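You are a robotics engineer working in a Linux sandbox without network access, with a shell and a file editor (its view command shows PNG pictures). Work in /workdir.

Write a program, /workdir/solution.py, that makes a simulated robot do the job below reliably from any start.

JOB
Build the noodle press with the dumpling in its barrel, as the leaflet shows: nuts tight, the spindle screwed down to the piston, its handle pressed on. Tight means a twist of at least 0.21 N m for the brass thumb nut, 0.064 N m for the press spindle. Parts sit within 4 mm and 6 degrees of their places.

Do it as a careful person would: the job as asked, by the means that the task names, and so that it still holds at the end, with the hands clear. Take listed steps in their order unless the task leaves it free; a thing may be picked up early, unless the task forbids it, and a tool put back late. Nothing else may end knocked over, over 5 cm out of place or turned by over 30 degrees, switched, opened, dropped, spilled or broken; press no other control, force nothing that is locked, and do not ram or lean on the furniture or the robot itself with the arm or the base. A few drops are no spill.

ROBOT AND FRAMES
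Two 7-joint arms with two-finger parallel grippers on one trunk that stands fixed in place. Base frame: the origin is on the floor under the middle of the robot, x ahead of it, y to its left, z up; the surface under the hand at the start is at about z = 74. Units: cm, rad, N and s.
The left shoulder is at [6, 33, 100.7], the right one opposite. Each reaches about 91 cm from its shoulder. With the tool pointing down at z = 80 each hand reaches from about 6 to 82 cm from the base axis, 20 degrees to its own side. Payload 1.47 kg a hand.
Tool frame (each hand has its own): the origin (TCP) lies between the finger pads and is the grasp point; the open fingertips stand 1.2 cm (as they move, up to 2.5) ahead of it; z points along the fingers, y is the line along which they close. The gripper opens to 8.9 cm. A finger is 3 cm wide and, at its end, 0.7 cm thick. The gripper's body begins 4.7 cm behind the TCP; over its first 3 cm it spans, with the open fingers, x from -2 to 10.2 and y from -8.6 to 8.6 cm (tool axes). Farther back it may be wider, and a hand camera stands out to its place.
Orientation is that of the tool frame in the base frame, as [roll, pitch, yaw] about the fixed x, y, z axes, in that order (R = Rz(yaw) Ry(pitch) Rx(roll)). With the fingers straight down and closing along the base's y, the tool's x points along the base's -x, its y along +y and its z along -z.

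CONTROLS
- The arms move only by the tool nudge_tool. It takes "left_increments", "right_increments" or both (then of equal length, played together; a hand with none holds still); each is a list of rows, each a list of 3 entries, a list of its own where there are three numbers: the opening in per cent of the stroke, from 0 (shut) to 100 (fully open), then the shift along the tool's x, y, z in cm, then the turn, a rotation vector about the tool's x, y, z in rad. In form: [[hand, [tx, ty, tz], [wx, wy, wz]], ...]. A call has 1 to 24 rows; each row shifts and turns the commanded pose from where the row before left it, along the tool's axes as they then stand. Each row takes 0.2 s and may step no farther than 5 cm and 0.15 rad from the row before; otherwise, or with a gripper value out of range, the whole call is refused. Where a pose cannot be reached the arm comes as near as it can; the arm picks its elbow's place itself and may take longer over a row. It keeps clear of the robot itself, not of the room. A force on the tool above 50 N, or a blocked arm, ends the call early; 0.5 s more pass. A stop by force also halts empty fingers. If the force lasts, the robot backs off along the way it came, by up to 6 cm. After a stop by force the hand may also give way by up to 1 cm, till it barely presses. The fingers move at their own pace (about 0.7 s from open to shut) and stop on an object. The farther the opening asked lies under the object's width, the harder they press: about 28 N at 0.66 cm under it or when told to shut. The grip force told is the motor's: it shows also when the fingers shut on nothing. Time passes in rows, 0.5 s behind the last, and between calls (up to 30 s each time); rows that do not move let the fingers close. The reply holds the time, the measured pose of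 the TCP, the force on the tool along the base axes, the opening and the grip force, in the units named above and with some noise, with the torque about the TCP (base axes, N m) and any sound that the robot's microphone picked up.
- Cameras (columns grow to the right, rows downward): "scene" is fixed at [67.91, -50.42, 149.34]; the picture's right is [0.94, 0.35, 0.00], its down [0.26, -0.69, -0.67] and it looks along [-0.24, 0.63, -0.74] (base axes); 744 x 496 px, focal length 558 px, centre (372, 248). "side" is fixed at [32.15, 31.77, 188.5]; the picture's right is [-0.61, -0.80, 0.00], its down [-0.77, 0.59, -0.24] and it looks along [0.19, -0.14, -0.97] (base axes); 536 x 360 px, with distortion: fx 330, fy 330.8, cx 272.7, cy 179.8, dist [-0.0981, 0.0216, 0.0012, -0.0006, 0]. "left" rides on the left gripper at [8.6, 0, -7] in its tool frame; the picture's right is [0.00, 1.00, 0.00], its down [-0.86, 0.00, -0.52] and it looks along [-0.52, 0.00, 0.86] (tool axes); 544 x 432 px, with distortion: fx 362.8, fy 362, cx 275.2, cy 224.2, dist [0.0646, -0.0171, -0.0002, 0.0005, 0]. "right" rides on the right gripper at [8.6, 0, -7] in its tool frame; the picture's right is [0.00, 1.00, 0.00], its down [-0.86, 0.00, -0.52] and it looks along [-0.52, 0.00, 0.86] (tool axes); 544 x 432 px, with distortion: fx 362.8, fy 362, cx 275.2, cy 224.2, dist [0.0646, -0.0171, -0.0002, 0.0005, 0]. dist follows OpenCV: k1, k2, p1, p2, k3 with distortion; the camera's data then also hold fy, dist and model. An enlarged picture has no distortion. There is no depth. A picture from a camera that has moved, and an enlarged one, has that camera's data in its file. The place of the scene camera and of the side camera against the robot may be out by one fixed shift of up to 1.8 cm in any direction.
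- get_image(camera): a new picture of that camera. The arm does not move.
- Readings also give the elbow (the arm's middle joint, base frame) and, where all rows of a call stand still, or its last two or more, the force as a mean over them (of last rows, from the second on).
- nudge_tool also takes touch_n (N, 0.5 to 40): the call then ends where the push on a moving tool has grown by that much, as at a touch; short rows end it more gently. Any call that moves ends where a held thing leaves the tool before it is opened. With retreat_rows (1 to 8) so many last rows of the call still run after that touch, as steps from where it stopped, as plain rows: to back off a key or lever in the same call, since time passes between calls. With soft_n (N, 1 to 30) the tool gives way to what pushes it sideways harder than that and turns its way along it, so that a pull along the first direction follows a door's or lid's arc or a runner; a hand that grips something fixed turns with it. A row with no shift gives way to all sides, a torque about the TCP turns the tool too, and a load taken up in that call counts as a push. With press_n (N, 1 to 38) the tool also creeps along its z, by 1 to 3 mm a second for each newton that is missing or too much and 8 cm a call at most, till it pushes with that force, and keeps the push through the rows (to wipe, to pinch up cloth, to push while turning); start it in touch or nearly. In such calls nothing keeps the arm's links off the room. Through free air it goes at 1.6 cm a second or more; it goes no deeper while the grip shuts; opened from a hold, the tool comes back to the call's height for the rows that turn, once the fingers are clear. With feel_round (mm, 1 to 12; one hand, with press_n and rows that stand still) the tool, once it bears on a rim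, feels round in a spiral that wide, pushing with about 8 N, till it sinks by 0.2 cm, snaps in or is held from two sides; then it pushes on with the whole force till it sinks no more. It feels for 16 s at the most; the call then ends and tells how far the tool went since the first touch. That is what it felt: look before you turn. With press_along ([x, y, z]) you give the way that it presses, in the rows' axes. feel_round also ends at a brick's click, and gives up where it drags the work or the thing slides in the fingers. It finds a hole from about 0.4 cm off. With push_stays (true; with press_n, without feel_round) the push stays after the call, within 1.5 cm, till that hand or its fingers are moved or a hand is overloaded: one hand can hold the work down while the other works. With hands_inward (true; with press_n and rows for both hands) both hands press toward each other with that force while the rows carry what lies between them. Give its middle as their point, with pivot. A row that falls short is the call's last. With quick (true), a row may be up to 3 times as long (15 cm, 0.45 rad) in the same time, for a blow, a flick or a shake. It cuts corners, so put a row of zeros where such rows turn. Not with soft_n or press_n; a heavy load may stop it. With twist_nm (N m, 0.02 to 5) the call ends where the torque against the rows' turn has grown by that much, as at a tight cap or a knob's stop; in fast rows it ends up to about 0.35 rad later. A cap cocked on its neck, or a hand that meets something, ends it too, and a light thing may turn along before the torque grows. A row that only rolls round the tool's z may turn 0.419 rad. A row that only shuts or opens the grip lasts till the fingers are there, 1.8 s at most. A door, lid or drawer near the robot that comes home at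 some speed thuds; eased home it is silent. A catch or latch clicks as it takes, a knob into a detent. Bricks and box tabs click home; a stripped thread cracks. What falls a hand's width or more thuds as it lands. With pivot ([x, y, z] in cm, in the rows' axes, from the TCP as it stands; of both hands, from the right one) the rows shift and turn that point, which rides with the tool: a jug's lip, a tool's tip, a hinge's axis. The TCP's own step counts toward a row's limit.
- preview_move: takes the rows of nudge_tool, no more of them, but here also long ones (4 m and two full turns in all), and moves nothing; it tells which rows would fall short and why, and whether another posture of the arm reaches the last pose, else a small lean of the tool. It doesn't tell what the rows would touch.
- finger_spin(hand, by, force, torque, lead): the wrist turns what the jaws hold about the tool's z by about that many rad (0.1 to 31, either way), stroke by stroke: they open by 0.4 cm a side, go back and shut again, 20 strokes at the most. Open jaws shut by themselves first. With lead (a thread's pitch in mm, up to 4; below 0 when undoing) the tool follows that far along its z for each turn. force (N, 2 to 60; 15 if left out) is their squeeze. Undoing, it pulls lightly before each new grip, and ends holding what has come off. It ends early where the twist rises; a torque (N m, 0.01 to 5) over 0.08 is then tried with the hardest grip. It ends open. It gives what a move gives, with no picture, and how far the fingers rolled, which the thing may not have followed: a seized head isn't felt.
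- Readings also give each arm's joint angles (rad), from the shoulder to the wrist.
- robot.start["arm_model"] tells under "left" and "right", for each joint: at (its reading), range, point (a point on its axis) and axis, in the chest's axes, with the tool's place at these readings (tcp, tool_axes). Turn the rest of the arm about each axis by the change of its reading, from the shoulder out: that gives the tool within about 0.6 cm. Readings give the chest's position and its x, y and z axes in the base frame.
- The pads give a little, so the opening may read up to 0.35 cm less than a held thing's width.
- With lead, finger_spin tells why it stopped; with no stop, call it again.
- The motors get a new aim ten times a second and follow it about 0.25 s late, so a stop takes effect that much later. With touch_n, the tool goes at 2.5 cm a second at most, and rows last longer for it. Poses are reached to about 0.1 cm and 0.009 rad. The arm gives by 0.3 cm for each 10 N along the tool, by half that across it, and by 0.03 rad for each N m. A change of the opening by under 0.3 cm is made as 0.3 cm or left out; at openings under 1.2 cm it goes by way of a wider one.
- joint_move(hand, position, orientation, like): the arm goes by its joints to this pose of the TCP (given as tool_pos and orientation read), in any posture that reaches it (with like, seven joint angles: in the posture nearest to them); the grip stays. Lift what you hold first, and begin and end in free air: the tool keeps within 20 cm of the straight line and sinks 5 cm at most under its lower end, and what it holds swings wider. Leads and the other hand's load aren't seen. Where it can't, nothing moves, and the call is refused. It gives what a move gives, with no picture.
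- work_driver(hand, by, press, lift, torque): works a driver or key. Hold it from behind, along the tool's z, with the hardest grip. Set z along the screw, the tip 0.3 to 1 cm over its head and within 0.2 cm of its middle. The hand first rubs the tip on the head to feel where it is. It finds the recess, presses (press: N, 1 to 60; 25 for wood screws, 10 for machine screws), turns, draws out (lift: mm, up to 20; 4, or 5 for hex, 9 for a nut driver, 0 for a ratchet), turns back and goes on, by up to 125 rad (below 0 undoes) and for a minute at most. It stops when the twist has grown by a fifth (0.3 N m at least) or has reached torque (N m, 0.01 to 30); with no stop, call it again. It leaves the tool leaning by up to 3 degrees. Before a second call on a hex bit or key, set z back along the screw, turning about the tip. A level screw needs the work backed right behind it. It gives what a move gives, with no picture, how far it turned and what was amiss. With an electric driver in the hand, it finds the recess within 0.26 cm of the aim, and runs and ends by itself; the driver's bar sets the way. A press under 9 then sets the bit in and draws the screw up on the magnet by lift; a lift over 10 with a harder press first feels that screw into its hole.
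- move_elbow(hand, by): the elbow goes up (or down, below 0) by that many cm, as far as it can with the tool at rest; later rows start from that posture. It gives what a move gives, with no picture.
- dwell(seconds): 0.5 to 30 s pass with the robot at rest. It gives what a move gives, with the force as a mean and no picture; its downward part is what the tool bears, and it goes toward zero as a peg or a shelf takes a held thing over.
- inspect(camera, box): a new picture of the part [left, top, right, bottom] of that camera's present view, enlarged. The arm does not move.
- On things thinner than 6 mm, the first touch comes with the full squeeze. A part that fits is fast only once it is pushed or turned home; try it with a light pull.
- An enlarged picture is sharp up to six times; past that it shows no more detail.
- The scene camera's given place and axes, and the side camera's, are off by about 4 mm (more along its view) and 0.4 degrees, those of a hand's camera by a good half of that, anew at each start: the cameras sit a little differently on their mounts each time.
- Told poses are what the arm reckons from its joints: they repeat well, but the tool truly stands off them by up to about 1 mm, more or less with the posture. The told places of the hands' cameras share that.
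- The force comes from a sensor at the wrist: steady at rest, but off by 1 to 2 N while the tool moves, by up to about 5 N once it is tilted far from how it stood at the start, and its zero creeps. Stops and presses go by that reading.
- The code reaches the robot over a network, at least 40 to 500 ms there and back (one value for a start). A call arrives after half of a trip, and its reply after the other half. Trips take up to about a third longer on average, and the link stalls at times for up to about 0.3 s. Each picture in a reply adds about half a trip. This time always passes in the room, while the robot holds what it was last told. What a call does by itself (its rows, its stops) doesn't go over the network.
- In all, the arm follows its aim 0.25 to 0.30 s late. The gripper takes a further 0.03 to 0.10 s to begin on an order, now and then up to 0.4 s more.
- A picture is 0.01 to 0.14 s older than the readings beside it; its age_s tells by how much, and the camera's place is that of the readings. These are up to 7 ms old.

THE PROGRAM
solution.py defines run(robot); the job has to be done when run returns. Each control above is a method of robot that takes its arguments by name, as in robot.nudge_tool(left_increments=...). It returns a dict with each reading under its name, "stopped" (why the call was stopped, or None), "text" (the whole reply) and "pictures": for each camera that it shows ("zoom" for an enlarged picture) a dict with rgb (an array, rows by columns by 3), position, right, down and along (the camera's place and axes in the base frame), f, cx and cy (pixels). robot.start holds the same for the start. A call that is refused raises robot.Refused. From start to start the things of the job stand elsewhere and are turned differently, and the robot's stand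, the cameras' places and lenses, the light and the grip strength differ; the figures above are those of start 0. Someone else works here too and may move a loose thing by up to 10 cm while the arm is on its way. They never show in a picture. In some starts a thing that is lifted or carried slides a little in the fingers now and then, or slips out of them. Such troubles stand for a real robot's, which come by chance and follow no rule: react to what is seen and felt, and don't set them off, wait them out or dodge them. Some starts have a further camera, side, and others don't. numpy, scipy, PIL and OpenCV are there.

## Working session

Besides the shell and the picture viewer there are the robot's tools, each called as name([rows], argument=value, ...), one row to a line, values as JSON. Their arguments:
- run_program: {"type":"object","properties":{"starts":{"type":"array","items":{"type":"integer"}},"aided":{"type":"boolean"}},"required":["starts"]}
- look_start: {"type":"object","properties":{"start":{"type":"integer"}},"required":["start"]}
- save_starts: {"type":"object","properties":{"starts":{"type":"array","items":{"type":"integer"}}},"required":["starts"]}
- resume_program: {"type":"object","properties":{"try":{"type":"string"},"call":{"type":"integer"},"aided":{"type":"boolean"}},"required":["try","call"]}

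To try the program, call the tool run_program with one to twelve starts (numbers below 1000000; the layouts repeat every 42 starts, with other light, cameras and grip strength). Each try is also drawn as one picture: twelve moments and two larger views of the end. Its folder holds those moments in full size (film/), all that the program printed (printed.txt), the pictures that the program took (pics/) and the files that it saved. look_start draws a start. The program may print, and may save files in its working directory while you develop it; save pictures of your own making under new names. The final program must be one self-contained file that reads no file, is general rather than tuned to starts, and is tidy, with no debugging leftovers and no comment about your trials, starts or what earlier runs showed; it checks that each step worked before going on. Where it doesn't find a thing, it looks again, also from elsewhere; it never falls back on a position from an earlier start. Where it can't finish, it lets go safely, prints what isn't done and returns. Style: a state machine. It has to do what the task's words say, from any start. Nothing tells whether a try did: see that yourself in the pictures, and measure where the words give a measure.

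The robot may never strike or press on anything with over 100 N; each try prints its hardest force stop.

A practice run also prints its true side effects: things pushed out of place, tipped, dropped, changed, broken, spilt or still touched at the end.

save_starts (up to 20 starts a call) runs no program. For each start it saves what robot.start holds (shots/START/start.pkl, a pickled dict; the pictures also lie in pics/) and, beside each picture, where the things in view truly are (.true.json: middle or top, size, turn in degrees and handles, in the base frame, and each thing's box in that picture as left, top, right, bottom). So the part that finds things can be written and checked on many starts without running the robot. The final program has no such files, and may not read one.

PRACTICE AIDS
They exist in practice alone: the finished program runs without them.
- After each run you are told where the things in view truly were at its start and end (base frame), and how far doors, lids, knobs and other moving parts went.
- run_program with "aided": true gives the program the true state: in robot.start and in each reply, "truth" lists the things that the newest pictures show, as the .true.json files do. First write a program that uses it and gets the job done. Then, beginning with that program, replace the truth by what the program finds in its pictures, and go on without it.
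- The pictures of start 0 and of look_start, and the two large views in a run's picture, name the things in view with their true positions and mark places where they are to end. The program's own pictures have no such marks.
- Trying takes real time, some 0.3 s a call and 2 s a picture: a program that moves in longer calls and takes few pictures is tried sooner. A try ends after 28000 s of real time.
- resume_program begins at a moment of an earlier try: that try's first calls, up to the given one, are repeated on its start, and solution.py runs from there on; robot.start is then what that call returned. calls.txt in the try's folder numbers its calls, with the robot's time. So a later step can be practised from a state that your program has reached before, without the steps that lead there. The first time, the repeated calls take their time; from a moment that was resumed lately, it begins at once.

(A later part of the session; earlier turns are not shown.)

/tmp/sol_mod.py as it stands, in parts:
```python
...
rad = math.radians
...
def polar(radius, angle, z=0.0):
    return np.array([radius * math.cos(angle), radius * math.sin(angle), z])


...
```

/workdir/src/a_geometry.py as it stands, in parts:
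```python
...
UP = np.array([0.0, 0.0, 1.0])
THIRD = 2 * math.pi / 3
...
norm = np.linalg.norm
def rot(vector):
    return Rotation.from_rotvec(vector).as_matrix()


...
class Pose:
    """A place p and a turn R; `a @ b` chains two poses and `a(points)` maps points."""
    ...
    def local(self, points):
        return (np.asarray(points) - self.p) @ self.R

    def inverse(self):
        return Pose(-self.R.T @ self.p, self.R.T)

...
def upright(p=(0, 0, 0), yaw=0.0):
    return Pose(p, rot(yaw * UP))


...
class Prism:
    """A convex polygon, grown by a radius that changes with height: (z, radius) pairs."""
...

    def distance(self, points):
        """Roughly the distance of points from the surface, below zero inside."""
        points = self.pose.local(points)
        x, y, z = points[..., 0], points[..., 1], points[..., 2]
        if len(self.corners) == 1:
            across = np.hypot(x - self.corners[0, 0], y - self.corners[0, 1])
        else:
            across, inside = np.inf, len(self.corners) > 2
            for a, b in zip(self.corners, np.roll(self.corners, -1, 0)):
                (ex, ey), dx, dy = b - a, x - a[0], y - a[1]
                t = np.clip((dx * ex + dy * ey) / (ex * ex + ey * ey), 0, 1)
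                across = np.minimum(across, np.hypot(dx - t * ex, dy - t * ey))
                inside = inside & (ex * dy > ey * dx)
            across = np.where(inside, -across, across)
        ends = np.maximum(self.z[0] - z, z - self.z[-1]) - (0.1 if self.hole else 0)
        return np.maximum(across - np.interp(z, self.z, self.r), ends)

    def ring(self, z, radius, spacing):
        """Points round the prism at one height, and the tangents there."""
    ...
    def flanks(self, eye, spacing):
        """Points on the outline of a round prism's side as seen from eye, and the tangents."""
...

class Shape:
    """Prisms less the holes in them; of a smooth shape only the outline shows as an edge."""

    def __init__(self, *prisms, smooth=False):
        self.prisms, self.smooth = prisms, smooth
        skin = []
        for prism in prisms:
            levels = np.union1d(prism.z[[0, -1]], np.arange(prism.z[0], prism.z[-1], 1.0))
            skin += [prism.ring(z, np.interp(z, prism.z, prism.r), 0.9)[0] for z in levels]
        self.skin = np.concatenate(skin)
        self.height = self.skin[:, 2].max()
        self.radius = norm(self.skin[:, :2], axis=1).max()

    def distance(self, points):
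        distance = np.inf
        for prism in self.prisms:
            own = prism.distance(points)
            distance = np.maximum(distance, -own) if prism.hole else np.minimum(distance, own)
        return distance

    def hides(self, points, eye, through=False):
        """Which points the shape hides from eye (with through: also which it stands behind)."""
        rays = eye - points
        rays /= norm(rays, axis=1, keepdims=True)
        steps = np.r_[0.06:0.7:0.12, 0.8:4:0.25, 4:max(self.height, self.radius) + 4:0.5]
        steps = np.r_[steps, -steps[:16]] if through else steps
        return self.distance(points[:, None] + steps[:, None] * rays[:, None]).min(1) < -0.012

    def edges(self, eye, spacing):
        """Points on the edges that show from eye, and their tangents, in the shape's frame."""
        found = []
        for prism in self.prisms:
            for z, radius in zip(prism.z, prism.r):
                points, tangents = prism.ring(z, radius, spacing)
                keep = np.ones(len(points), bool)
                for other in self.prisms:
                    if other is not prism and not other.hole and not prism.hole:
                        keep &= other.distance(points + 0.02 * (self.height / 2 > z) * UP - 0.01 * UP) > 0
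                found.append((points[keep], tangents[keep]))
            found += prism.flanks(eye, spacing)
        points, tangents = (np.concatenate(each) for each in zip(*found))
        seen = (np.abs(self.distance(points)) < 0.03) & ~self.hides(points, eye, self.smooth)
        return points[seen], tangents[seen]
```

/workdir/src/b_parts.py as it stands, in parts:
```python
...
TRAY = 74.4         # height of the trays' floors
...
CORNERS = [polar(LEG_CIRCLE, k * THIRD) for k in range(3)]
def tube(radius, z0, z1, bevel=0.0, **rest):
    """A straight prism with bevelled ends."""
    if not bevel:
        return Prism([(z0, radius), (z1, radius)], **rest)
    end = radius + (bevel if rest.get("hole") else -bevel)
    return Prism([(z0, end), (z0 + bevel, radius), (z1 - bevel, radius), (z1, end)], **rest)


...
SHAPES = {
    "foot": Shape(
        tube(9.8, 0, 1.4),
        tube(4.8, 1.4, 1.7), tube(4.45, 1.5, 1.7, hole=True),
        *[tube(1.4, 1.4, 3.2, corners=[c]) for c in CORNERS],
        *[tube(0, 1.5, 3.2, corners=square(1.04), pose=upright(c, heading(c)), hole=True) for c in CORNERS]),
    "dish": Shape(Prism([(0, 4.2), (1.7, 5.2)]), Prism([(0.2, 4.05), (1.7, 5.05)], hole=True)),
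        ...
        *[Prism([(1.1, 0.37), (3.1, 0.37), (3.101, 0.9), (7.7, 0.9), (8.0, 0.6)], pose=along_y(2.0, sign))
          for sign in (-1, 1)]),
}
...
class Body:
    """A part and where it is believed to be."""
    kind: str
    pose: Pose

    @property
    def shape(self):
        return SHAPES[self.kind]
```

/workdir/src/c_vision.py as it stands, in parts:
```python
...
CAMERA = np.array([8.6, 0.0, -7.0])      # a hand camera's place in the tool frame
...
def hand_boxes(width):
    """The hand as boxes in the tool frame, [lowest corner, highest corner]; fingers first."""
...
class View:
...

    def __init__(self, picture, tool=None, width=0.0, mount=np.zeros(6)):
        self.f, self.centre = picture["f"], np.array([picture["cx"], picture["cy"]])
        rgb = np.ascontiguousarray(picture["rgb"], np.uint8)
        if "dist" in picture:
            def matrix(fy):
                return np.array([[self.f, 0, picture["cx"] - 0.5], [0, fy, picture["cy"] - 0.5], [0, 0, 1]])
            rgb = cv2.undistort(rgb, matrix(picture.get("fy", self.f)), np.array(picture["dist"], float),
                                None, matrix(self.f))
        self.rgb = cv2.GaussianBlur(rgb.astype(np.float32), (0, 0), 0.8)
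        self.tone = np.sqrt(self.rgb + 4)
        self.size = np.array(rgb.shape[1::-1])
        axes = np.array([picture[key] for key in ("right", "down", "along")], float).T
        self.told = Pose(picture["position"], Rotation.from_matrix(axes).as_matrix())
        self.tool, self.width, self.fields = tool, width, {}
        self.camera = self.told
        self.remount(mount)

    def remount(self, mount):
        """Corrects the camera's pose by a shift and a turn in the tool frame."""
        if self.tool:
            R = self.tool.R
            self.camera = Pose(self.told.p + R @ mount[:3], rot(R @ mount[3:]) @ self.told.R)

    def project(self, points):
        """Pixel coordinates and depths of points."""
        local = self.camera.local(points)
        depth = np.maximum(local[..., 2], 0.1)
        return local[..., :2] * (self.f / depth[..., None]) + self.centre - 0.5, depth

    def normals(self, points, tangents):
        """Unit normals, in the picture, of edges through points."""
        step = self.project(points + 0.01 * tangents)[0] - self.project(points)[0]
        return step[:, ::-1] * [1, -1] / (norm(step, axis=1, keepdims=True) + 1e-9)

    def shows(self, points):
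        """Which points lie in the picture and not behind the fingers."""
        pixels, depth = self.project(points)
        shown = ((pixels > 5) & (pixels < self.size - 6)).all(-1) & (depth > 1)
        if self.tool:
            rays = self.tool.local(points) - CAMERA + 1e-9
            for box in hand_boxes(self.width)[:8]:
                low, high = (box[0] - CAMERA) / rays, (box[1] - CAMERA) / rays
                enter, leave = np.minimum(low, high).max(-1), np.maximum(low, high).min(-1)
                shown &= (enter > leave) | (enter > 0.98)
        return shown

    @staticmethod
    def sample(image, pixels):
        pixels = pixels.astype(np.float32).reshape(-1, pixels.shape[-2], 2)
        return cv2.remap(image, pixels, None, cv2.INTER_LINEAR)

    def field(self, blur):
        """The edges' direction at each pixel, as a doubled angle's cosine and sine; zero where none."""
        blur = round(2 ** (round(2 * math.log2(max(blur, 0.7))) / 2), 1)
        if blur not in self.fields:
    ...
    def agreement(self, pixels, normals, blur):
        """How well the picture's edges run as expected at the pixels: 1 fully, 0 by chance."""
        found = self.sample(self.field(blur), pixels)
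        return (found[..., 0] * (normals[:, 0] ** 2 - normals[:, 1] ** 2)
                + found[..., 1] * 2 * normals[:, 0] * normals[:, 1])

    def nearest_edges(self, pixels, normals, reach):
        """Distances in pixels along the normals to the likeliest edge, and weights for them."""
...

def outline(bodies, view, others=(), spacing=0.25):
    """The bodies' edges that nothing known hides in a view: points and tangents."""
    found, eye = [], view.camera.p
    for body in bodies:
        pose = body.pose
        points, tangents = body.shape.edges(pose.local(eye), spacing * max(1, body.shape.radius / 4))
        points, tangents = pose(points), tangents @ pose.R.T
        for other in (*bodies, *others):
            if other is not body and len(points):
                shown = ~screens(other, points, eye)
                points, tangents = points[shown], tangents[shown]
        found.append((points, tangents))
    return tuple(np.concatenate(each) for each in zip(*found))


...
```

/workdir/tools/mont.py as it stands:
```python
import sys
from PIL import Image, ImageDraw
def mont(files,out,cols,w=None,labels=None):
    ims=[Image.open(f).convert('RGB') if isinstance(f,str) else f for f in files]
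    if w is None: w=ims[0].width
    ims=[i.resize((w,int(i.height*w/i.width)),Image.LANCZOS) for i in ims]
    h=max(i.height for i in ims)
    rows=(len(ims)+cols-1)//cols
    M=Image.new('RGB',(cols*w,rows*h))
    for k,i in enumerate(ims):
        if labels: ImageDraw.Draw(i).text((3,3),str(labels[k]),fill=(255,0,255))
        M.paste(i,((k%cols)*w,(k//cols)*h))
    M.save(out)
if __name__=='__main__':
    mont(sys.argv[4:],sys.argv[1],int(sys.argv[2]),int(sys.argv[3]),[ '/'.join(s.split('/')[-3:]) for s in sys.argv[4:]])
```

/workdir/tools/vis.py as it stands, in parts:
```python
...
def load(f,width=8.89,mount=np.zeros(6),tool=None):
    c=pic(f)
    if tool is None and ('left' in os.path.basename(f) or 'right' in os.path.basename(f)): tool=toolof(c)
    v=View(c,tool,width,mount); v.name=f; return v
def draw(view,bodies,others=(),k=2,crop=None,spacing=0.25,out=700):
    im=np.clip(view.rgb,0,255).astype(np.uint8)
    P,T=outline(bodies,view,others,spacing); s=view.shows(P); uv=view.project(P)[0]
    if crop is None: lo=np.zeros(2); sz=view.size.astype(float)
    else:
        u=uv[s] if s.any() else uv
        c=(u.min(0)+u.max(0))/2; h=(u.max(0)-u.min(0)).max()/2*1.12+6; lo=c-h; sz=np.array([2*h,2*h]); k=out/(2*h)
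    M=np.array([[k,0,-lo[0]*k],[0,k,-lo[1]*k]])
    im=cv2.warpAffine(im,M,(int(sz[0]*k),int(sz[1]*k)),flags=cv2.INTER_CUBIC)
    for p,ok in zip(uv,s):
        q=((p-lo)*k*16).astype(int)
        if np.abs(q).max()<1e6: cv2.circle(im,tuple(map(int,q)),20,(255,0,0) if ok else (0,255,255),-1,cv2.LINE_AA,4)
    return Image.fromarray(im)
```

View /workdir/v/a.png

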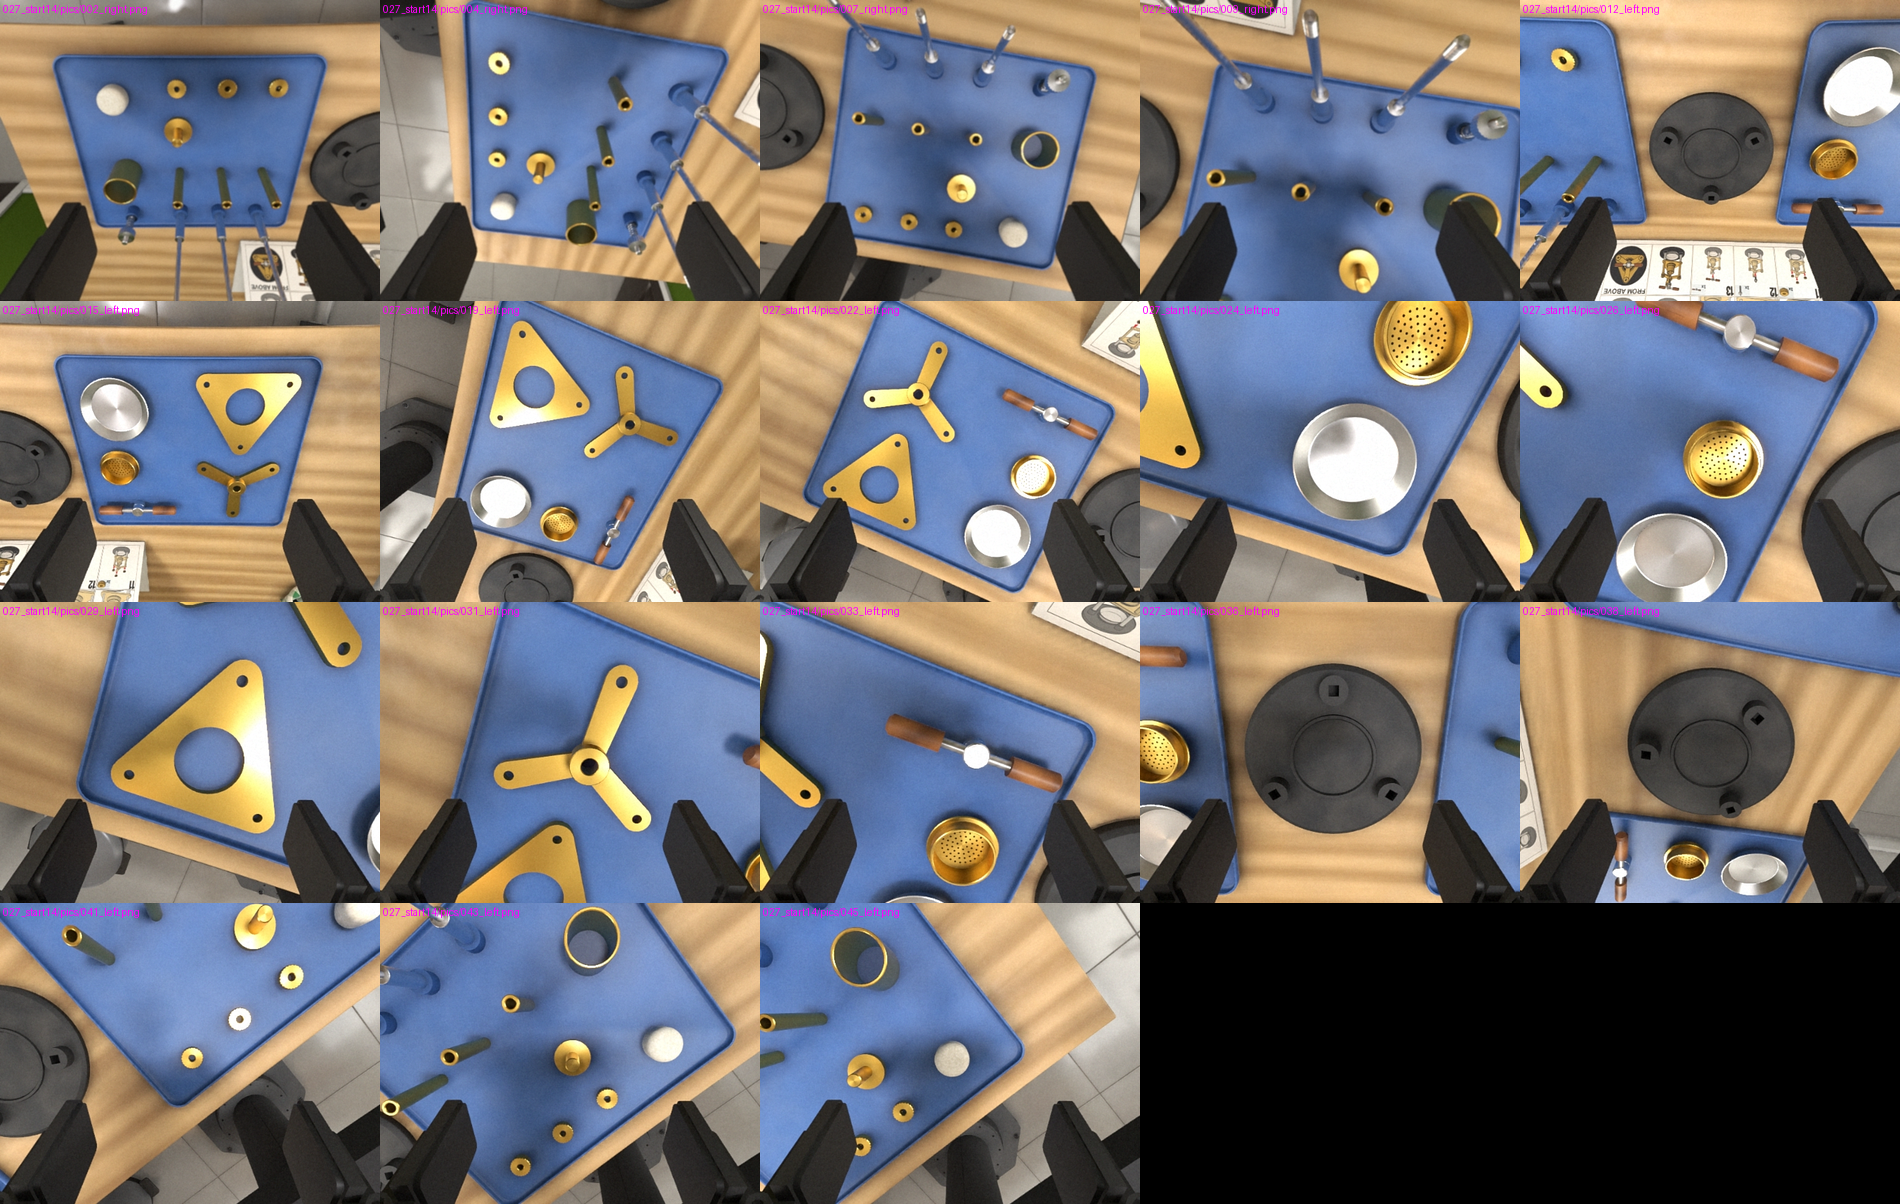

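```bash
cd /workdir && python3 - <<'E'
import re
s=open('src/c_vision.py').read()
a=s.index('            rgb = cv2.undistort'); b=s.index('        self.rgb = cv2.GaussianBlur')
s=s[:a]+'''            maps = cv2.initUndistortRectifyMap(matrix(picture.get("fy", self.f)), np.array(picture["dist"], float),
                                               None, matrix(self.f), rgb.shape[1::-1], cv2.CV_32FC1)
            rgb = cv2.remap(rgb, *maps, cv2.INTER_LINEAR, borderMode=cv2.BORDER_REPLICATE)
'''+s[b:]
s=s.replace('shown = ((pixels > 5) & (pixels < self.size - 6)).all(-1) & (depth > 1)','shown = ((pixels > 9) & (pixels < self.size - 10)).all(-1) & (depth > 1)')
a=s.index('    def normals('); b=s.index('    @staticmethod')
s=s[:a]+'''    def normals(self, points, tangents):
        """Unit normals, in the picture, of edges through points."""
        normals = np.cross(self.camera.local(points), tangents @ self.camera.R)[..., :2]
        return normals / (norm(normals, axis=-1, keepdims=True) + 1e-9)

    def shows(self, points):
        """Which points lie in the picture and not behind the fingers."""
        pixels, depth = self.project(points)
        shown = ((pixels > 9) & (pixels < self.size - 10)).all(-1) & (depth > 1)
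        rays = self.tool.local(points) - CAMERA + 1e-9
        for box in hand_boxes(self.width)[:8]:
            low, high = (box[0] - CAMERA) / rays, (box[1] - CAMERA) / rays
            enter, leave = np.minimum(low, high).max(-1), np.maximum(low, high).min(-1)
            shown &= (enter > leave) | (enter > 0.98)
        return shown

'''+s[b:]
s=s.replace('''        if self.tool:
            R = self.tool.R
            self.camera = Pose(self.told.p + R @ mount[:3], rot(R @ mount[3:]) @ self.told.R)''','''        R = self.tool.R
        self.camera = Pose(self.told.p + R @ mount[:3], rot(R @ mount[3:]) @ self.told.R)''')
s=s.replace('def __init__(self, picture, tool=None, width=0.0, mount=np.zeros(6)):','def __init__(self, picture, tool, width, mount):').replace("        self.camera = self.told\n","")
s=s.replace('''        return (found[..., 0] * (normals[:, 0] ** 2 - normals[:, 1] ** 2)
                + found[..., 1] * 2 * normals[:, 0] * normals[:, 1])''','''        x, y = normals[..., 0], normals[..., 1]
        return found[..., 0] * (x * x - y * y) + found[..., 1] * 2 * x * y''')
s=s.replace('''        pixels = pixels.astype(np.float32).reshape(-1, pixels.shape[-2], 2)
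        return cv2.remap(image, pixels, None, cv2.INTER_LINEAR)''','''        found = cv2.remap(image, np.atleast_3d(pixels.T).T.astype(np.float32), None, cv2.INTER_LINEAR)
        return found.reshape(*pixels.shape[:-1], -1)''').replace("np.atleast_3d(pixels.T).T.astype(np.float32)","pixels.reshape(-1, pixels.shape[-2], 2).astype(np.float32)")
s=s[:s.index('def outline(')]
s+='''def outline(bodies, view, others=()):
    """The bodies' edges that nothing known hides in a view: points and tangents."""
    found, eye = [], view.camera.p
    for body in bodies:
        points, tangents = body.shape.edges(body.pose.local(eye))
        points, tangents = body.pose(points), tangents @ body.pose.R.T
        shown = view.shows(points)
        for other in {*bodies, *others} - {body}:
            if shown.any():
                shown[shown] = ~screens(other, points[shown], eye)
        found.append((points[shown], tangents[shown]))
    return tuple(np.concatenate(each) for each in zip(*found))


def screens(body, points, eye):
    """Which points a body hides from eye."""
    points, eye = body.pose.local(points), body.pose.local(eye)
    rays = eye - points + 1e-9
    low, high = (body.shape.skin.min(0) - points) / rays, (body.shape.skin.max(0) - points) / rays
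    enter = np.maximum(np.minimum(low, high).max(1), 0.1 / norm(rays, axis=1))
    leave = np.minimum(np.maximum(low, high).min(1), 1)
    near, hidden = enter < leave, np.zeros(len(points), bool)
    if near.any():
        along = np.linspace(enter[near], leave[near], 20).T
        hidden[near] = body.shape.distance(points[near, None] + along[..., None] * rays[near, None]).min(1) < 0
    return hidden


def likeness(views, bodies, others=()):
    """How well the views' edges agree with the bodies', up to 1; None where too little shows."""
    scores = []
    for view in views:
        points, tangents = outline(bodies, view, others)
        if len(points):
            pixels, depth = view.project(points)
            scores += list(view.agreement(pixels, view.normals(points, tangents), 0.05 * view.f / depth.mean()))
    return float(np.mean(scores)) if len(scores) >= 16 else None


class Group:
    """Bodies that move as one, by about `play` along and about the axes of `frame`."""

    def __init__(self, bodies, play, frame=None):
        self.bodies, self.play = bodies, np.array(play, float)
        self.frame = frame or upright(bodies[0].pose.p)
        self.motion = Pose()

    def move(self, amount):
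        motion = self.frame @ Pose(amount[:3], rot(amount[3:])) @ self.frame.inverse()
        for body in self.bodies:
            body.pose = motion @ self.motion.inverse() @ body.pose
        self.motion = motion

    def pulls(self, view, points, tangents, reach):
        """How each edge point's error depends on the group's and the camera's motion; errors; weights."""
        points, tangents = self.motion(points), tangents @ self.motion.R.T
        (pixels, depth), normals = view.project(points), view.normals(points, tangents)
        errors, weights = view.nearest_edges(pixels, normals, np.maximum(reach * view.f / depth, 3))
        across = np.c_[normals, -((pixels - view.centre) * normals).sum(1) / view.f] @ view.camera.R.T
        own = np.c_[across @ self.frame.R, np.cross(points - self.motion(self.frame.p), across) @ self.frame.R]
        mount = -np.c_[across @ view.tool.R, np.cross(points - view.camera.p, across) @ view.tool.R]
        return own, mount, errors * depth / view.f, weights


def fit(views, groups, reach, others=(), mount_play=np.zeros(6)):
    """Moves the groups onto the edges within reach in the views.

    With mount_play the camera's pose on the hand is fitted as well, and returned.
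    """
    play = np.concatenate([group.play for group in groups] + [mount_play])
    free, x = play > 0, np.zeros(len(play))
    others = [*others, *(body for group in groups for body in group.bodies)]
    for turn in range(7):
        if turn in (0, 3):
            edges = []
            for (k, group), view in itertools.product(enumerate(groups), views):
                points, tangents = outline(group.bodies, view, others)
                if len(points):
                    edges.append((k, view, group.motion.local(points), tangents @ group.motion.R))
        if not edges:
            break
        found = []
        for k, view, points, tangents in edges:
            own, mount, errors, weights = groups[k].pulls(view, points, tangents, reach)
            rows = np.zeros((len(own), len(play)))
            rows[:, 6 * k:6 * k + 6], rows[:, -6:] = own, mount
            found.append((rows[:, free], errors, weights))
        rows, errors, weights = (np.concatenate(each) for each in zip(*found))
        step, prior = np.zeros(free.sum()), play[free] ** -2
        for scale in np.array([1, 0.5, 0.3, 0.25]) * reach:
            weight = weights / (1 + ((errors - rows @ step) / scale) ** 2) ** 2 / 0.1 ** 2
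            step = np.linalg.solve(rows.T * weight @ rows + np.diag(prior),
                                   rows.T @ (weight * errors) - prior * x[free])
        x[free] += step
        for k, group in enumerate(groups):
            group.move(x[6 * k:6 * k + 6])
        if mount_play.any():
            for view in views:
                view.remount(x[-6:])
        reach = max(0.6 * reach, 0.12)
    return x[-6:]


def grid_scores(views, kind, rest, places, yaws, step):
    """For each place and yaw, how well a part that rests there in pose `rest` agrees with the views."""
    shape, total, count = SHAPES[kind], np.zeros((len(places), len(yaws))), np.zeros(len(places))
    for view in views:
        rays = view.camera.p - places
        slants = np.round(np.arctan2(norm(rays[:, :2], axis=1), rays[:, 2]) / 0.25) * 0.25
        slants *= len(yaws) == 1
        shown = view.shows(places + rest(shape.middle)[2] * UP)
        for slant in np.unique(slants[shown]):
            some = np.flatnonzero(shown & (slants == slant))
            points, tangents = shape.edges(rest.local(35 * np.array([math.sin(slant), 0, math.cos(slant)])))
            few = np.linspace(0, len(points) - 1, 40).astype(int)
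            points, tangents = rest(points[few]), tangents[few] @ rest.R.T
            blur = 0.5 * step * view.f / norm(rays[some], axis=1).mean()
            for k, yaw in enumerate(yaws):
                turns = np.arctan2(rays[some, 1], rays[some, 0]) if len(yaws) == 1 else np.array([yaw])
                turns = rot(turns[:, None] * UP).transpose(0, 2, 1)
                placed = places[some, None] + points @ turns
                normals = view.normals(placed, tangents @ turns)
                total[some, k] += view.agreement(view.project(placed)[0], normals, blur).mean(1)
            count[some] += 1
    return total / (count[:, None] + 0.3)


def search(views, kind, rest, centre, span, most, others=()):
    """The likeliest places of a part within span of centre, as (likeness, body), best first."""
    shape = SHAPES[kind]
    period = shape.period if abs(rest.R[2, 2]) > 0.99 else 2 * math.pi
    size = norm(rest(shape.skin)[:, :2], axis=1).max()
    step = min(max(0.4, size / 8), 1.0)

    def grid(centre, span, step):
        xs, ys = (np.arange(-half, half + step / 2, step) for half in span)
        return np.array([(centre[0] + x, centre[1] + y, 0) for x in xs for y in ys]) + TRAY * UP

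    places, found = grid(centre, span, step), []
    yaws = np.arange(0, period, step / size) if period else [0.0]
    scores = grid_scores(views, kind, rest, places, yaws, step)
    for _ in range(most):
        at, turn = np.unravel_index(scores.argmax(), scores.shape)
        if scores[at, turn] < 0.15:
            break
        scores[norm(places - places[at], axis=1) < 1.5] = 0
        near = grid(places[at], (step, step), step / 3)
        turns = yaws[turn] + np.linspace(-1, 1, 7) * step / size if period else yaws
        fine = grid_scores(views, kind, rest, near, turns, step / 2)
        at, turn = np.unravel_index(fine.argmax(), fine.shape)
        body = Body(kind, upright(near[at], turns[turn]) @ rest)
        seeing = [view for view in views if view.shows(body.middle)]
        fit(seeing, [Group([body], [0.5, 0.5, 0, 0, 0, 0.1 * bool(period)])], 0.4, others)
        found.append((likeness(seeing, [body], others) or 0.0, body))
    return sorted(found, key=lambda each: -each[0])
'''
open('src/c_vision.py','w').write(s)

g=open('src/a_geometry.py').read()
a=g.index('class Shape:'); b=g.index('    def distance(self, points):\n        distance = np.inf')
g=g[:a]+'''class Shape:
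    """Prisms less the holes in them.

    It looks the same after a turn by period (0: after any turn). Of a smooth shape only the
    outline shows as an edge.
    """

    def __init__(self, *prisms, period=0.0, smooth=False):
        self.prisms, self.period, self.smooth = prisms, period, smooth
        skin, rings = [], []
        for prism in prisms:
            levels = np.union1d(prism.z[[0, -1]], np.arange(prism.z[0], prism.z[-1], 0.8))
            skin += [prism.ring(z, np.interp(z, prism.z, prism.r), 0.8)[0] for z in levels]
            for z, radius in zip(prism.z, prism.r):
                points, tangents = prism.ring(z, radius, 0.2 + 0.04 * (radius + np.ptp(prism.corners)))
                solids = [other for other in prisms if other is not prism and not (other.hole or prism.hole)]
                free = np.ones(len(points), bool)
                for other in solids:
                    free &= np.maximum(other.distance(points + 0.02 * UP), other.distance(points - 0.02 * UP)) > 0
                    free &= other.distance(points + 0.02 * UP * (z < prism.z[-1]) - 0.01 * UP) > 0
                rings.append((points[free], tangents[free]))
        self.skin, self.rings = np.concatenate(skin), rings
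        self.height = self.skin[:, 2].max()
        self.radius = norm(self.skin[:, :2], axis=1).max()
        self.middle = self.height / 2 * UP

'''+g[b:]
a=g.index('    def edges(self, eye, spacing):')
g=g[:a]+'''    def edges(self, eye):
        """Points on the edges that show from eye, and their tangents, in the shape's frame."""
        found = self.rings + [flank for prism in self.prisms for flank in prism.flanks(eye, 0.4)]
        points, tangents = (np.concatenate(each) for each in zip(*found))
        seen = (np.abs(self.distance(points)) < 0.03) & ~self.hides(points, eye, self.smooth)
        return points[seen], tangents[seen]
'''
g=g.replace('''                    free &= np.maximum(other.distance(points + 0.02 * UP), other.distance(points - 0.02 * UP)) > 0
                    free &= other.distance(points + 0.02 * UP * (z < prism.z[-1]) - 0.01 * UP) > 0
''','''                    free &= other.distance(points + (0.01 if z < prism.z[-1] else -0.01) * UP) > 0
''')
open('src/a_geometry.py','w').write(g)

p=open('src/b_parts.py').read()
p=p.replace('tube(9.8, 0, 1.4),','Prism([(0, 9.8), (1.0, 9.8), (1.4, 9.4)]),').replace('hole=True) for c in CORNERS]),','hole=True) for c in CORNERS],\n        period=THIRD),').replace("for sign in (-1, 1)]),","for sign in (-1, 1)], period=math.pi),")
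p+='''
    @property
    def middle(self):
        return self.pose(self.shape.middle)

    @property
    def skin(self):
        return self.pose(self.shape.skin)
'''
open('src/b_parts.py','w').write(p)
v=open('tools/vis.py').read()
v=v.replace('outline(bodies,view,others,spacing)','outline(bodies,view,others)')
open('tools/vis.py','w').write(v)
E
cat > /tmp/s.py <<'E'
import sys; sys.path.insert(0,'/workdir/tools')
from vis import *
NAMES={'foot':'foot','dish':'dish','plate':'plate','yoke':'yoke','leg':'leg','sleeve':'sleeve','cup':'cup','barrel':'barrel','dumpling':'dumpling','piston':'piston','nut':'nut','spindle':'spindle'}
def truths(start):
    T={}
    for f in glob.glob(f'/workdir/shots/{start}/pics/*.true.json'):
        for t in json.load(open(f))['things']:
            T[tuple(t['centre'])]=t['name'].split()[-1]
    return T
for run in sys.argv[1:]:
    T=truths(int(run.split('start')[1])%42)
    Rf=sorted(glob.glob(f'runs/{run}/pics/*right.png')); Lf=sorted(glob.glob(f'runs/{run}/pics/*left.png'))
    if len(Lf)>15: Lf=[Lf[0]]+Lf[2:]
    V=[load(f) for f in [Rf[0],Rf[2],Rf[3],Lf[0],Lf[3],Lf[4],Lf[10]]]
    for kind in SHAPES:
        t=time.time()
        n=3 if kind in('leg','nut','sleeve') else 1
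        rest=Pose([0,0,-0.4 if kind=='foot' else 0.1 if kind in('leg','spindle') else 0])
        r=search(V,kind,rest,(54,18),(30,64),n+3)
        out=[]
        for sc,b in r:
            k=min(T,key=lambda c:norm(b.pose.p[:2]-c[:2])); d=norm(b.pose.p[:2]-k[:2])
            out.append(f"{sc:.2f} {T[k] if d<2 else b.pose.p[:2].round()} {d:.2f}")
        print(f'{kind:9s}{time.time()-t:.1f}s ',' | '.join(out))
E
python3 /tmp/s.py 027_start14 027_start3
```

```text
foot     2.5s  0.59 foot 0.12 | 0.23 dish 0.74 | 0.22 plate 0.45 | 0.21 [44. 57.] 2.84
dish     0.7s  0.75 dish 0.13 | 0.73 dish 0.20 | 0.35 dish 0.96 | 0.30 [44. 54.] 3.56
leg      1.1s  0.50 leg 0.46 | 0.40 leg 0.30 | 0.39 leg 0.39 | 0.36 [80. 18.] 23.70 | 0.28 sleeve 0.11 | 0.20 [39. 36.] 6.81
plate    1.6s  0.86 plate 1.59 | 0.30 cup 0.61 | 0.29 dumpling 0.83 | 0.17 piston 0.41
cup      1.1s  0.68 cup 0.22 | 0.60 plate 1.57 | 0.51 cup 1.07 | 0.40 [80. -1.] 12.83
barrel   0.9s  0.84 barrel 0.14 | 0.46 plate 1.54 | 0.45 [34. 33.] 11.49 | 0.32 plate 0.85
dumpling 1.0s  0.86 dumpling 0.08 | 0.75 piston 0.11 | 0.61 plate 1.17 | 0.46 cup 0.62
piston   0.8s  0.76 piston 0.07 | 0.40 dumpling 0.14 | 0.37 plate 1.16 | 0.30 cup 0.39
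sleeve   0.8s  0.73 sleeve 0.15 | 0.61 sleeve 0.38 | 0.58 sleeve 0.26 | 0.42 [78. 10.] 17.38 | 0.37 [39. 30.] 8.63 | 0.32 [35. 31.] 11.17
yoke     1.4s  0.77 yoke 1.77 | 0.26 [62. 58.] 2.55 | 0.23 [76.  3.] 10.75 | 0.19 [ 42. -18.] 7.00
nut      0.9s  0.81 [ 42. -18.] 7.11 | 0.77 nut 0.28 | 0.75 nut 0.38 | 0.55 [57. 62.] 8.02 | 0.46 [53. 55.] 5.58 | 0.35 yoke 1.95
spindle  0.8s  0.37 [ 67. -28.] 9.45 | 0.27 sleeve 0.26 | 0.26 [78. 36.] 21.43 | 0.08 [57. 49.] 8.09
handle   1.6s  0.33 [66. 37.] 9.80 | 0.17 [ 71. -44.] 20.42 | 0.11 [ 39. -44.] 16.78 | 0.10 [85. 35.] 27.89
foot     2.5s  0.50 foot 0.40 | 0.23 dish 1.28 | 0.22 dish 0.65 | 0.20 plate 0.72
dish     0.7s  0.74 dish 0.17 | 0.69 dish 0.41 | 0.48 dish 0.64 | 0.29 [49. 65.] 3.70
leg      0.9s  0.49 [35.  7.] 12.21 | 0.46 [81.  2.] 9.43 | 0.45 leg 0.15 | 0.44 [36.  3.] 11.99 | 0.40 [36.  4.] 11.93 | 0.29 leg 0.37
plate    1.5s  0.79 plate 1.59 | 0.32 cup 0.75 | 0.28 cup 0.54 | 0.23 dumpling 0.88
cup      1.0s  0.72 cup 0.13 | 0.55 plate 1.58 | 0.52 cup 0.95 | 0.45 [83.  9.] 10.90
barrel   0.8s  0.78 barrel 0.13 | 0.42 plate 1.28 | 0.31 cup 1.23 | 0.29 [47. 72.] 6.60
dumpling 0.9s  0.73 dumpling 0.20 | 0.68 piston 0.06 | 0.56 cup 0.37 | 0.53 plate 0.62
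piston   0.8s  0.61 piston 0.15 | 0.37 [84. 17.] 15.96 | 0.34 plate 1.19 | 0.31 dumpling 0.15
sleeve   0.9s  0.75 [ 65. -42.] 23.85 | 0.65 [83. 56.] 18.73 | 0.62 sleeve 0.10 | 0.59 sleeve 0.10 | 0.58 [ 64. -41.] 22.76 | 0.56 sleeve 0.25
yoke     1.6s  0.70 yoke 1.58 | 0.27 [62. 72.] 7.82 | 0.15 [ 78. -39.] 25.83 | 0.12 [ 78. -33.] 21.14
nut      1.0s  0.63 nut 0.15 | 0.63 [47. -9.] 7.03 | 0.59 nut 0.10 | 0.53 [62. 60.] 8.31 | 0.47 [62. 73.] 8.10 | 0.32 yoke 1.50
spindle  0.9s  0.30 [65. 65.] 2.44 | 0.26 [82. 46.] 21.08 | 0.24 [ 72. -18.] 9.40 | 0.23 [62. 60.] 8.22
handle   2.1s  0.40 [70. 47.] 9.87 | 0.22 [ 43. -43.] 25.29 | 0.22 [ 77. -34.] 21.51 | 0.05 [81. 11.] 9.44
```

```bash
cd /workdir && cat >> tools/vis.py <<'E'
def truth_bodies(start):
    T={}
    for f in glob.glob(f'/workdir/shots/{start%42}/pics/*.true.json'):
        for t in json.load(open(f))['things']: T[tuple(t['centre'])]=t
    return [body_of(t) for t in T.values()]
def body_of(t):
    kind=t['name'].split()[-1]; yaw=rad(t['yaw']+90); c=np.array(t['centre']); c[2]=t['foot_top_z'][0]
    if kind in('plate','yoke'): c-=polar(1.8,yaw)
    return Body(kind,upright(c,yaw))
def world(start):
    B=truth_bodies(start); get=lambda k:sorted([b for b in B if b.kind==k],key=lambda b:-b.pose.p[1])
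    n=get('nut'); l=get('leg')
    if len(n)<3: B.append(Body('nut',upright(2*n[1].pose.p-n[0].pose.p)))
    if not get('spindle'): B.append(Body('spindle',upright(l[2].pose.p+(l[2].pose.p-l[1].pose.p)*9.5/7.5)))
    B.append(Body('handle',get('cup')[0].pose@Pose([8.3,3,0])))
    return B
def survey_views(run):
    Rf=sorted(glob.glob(f'/workdir/runs/{run}/pics/*right.png')); Lf=sorted(glob.glob(f'/workdir/runs/{run}/pics/*left.png'))
    if len(Lf)>15: Lf=[Lf[0]]+Lf[2:]
    return [load(f) for f in Lf],[load(f) for f in Rf]
MP=np.array([.3,.3,.3,.006,.006,.006])
def calibrated(run):
    B=world(int(run.split('start')[1])); L,R=survey_views(run)
    G=lambda:[Group([b],[.1,.1,0,0,0,0.02*bool(b.shape.period)] if b.kind!='handle' else [1,1,0,0,0,.05]) for b in B]
    ml=fit(L,G(),0.6,mount_play=MP); mr=fit(R,G(),0.6,mount_play=MP)
    fit(L+R,G(),0.3)
    return B,L,R,ml,mr
E
cat > /tmp/b.py <<'E'
import sys; sys.path.insert(0,'/workdir/tools')
from vis import *
t=time.time(); B,L,R,ml,mr=calibrated('027_start14'); print(time.time()-t,ml,mr)
W=world(14)
for b,w in zip(B,W): print(b.kind,b.pose.p-w.pose.p,round(b.pose.yaw-w.pose.yaw,3),likeness(L,[b],B),likeness(R,[b],B))
g=lambda k:[b for b in B if b.kind==k][0]
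mont([draw(v,[g(k)],B,crop=1,out=480) for k,v in [('foot',L[10]),('foot',L[11]),('dish',L[5]),('dish',L[6]),('cup',L[6]),('cup',L[5]),('plate',L[7]),('yoke',L[8]),('handle',L[9]),('handle',L[6]),('piston',L[14]),('dumpling',L[14]),('spindle',R[4]),('spindle',R[2]),('leg',R[4]),('barrel',L[14])]],'v/a.png',4)
E
python3 /tmp/b.py
```

```text
6.862731456756592 [ 0.113  0.039 -0.278  0.002 -0.003 -0.006] [-0.17  -0.259  0.267 -0.006  0.    -0.001]
foot [-0.031 -0.122 -0.   ] 0.0 0.706908631212021 0.6137870847797786
dish [-0.017 -0.08   0.   ] 0.0 0.8471074039875266 None
plate [-0.004 -0.096 -0.   ] 0.001 0.9254077106000381 None
yoke [-0.011 -0.099 -0.   ] 0.0 0.8121082794496058 None
leg [-0.088 -0.129  0.   ] 0.0 0.22979477437166695 0.3105129587452169
sleeve [0.058 0.288 0.   ] 0.0 0.36695686607198746 0.8128960806217098
leg [-0.19   0.111  0.   ] 0.0 0.2121856930354116 0.35931266103991305
sleeve [0.062 0.191 0.   ] 0.0 0.5238201964694359 0.7774152578610525
leg [0.118 0.153 0.   ] 0.0 0.09023218251961572 0.45523977589785447
sleeve [0.089 0.102 0.   ] 0.0 0.7334156227752608 0.7585232940581965
cup [-0.023 -0.097  0.   ] 0.0 0.8094153185344974 None
barrel [0.046 0.036 0.   ] 0.0 0.8595695165629568 0.8572914312134056
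dumpling [0.008 0.108 0.   ] 0.0 0.8330333692878389 0.8906804029955786
piston [-0.014  0.095  0.   ] 0.0 0.7491322801945758 0.7587531309023705
nut [-0.029  0.25   0.   ] 0.0 0.5428464881569053 0.8074403119847405
nut [-0.024  0.219  0.   ] 0.0 0.5872398629662884 0.8108725369349454
nut [-0.029  0.173  0.   ] 0.0 0.6468326363267377 0.8136020466564514
spindle [0.095 0.126 0.   ] 0.0 None 0.4096428063390792
handle [ 0.093 -0.142 -0.   ] 0.005 0.061825961820531544 None
```

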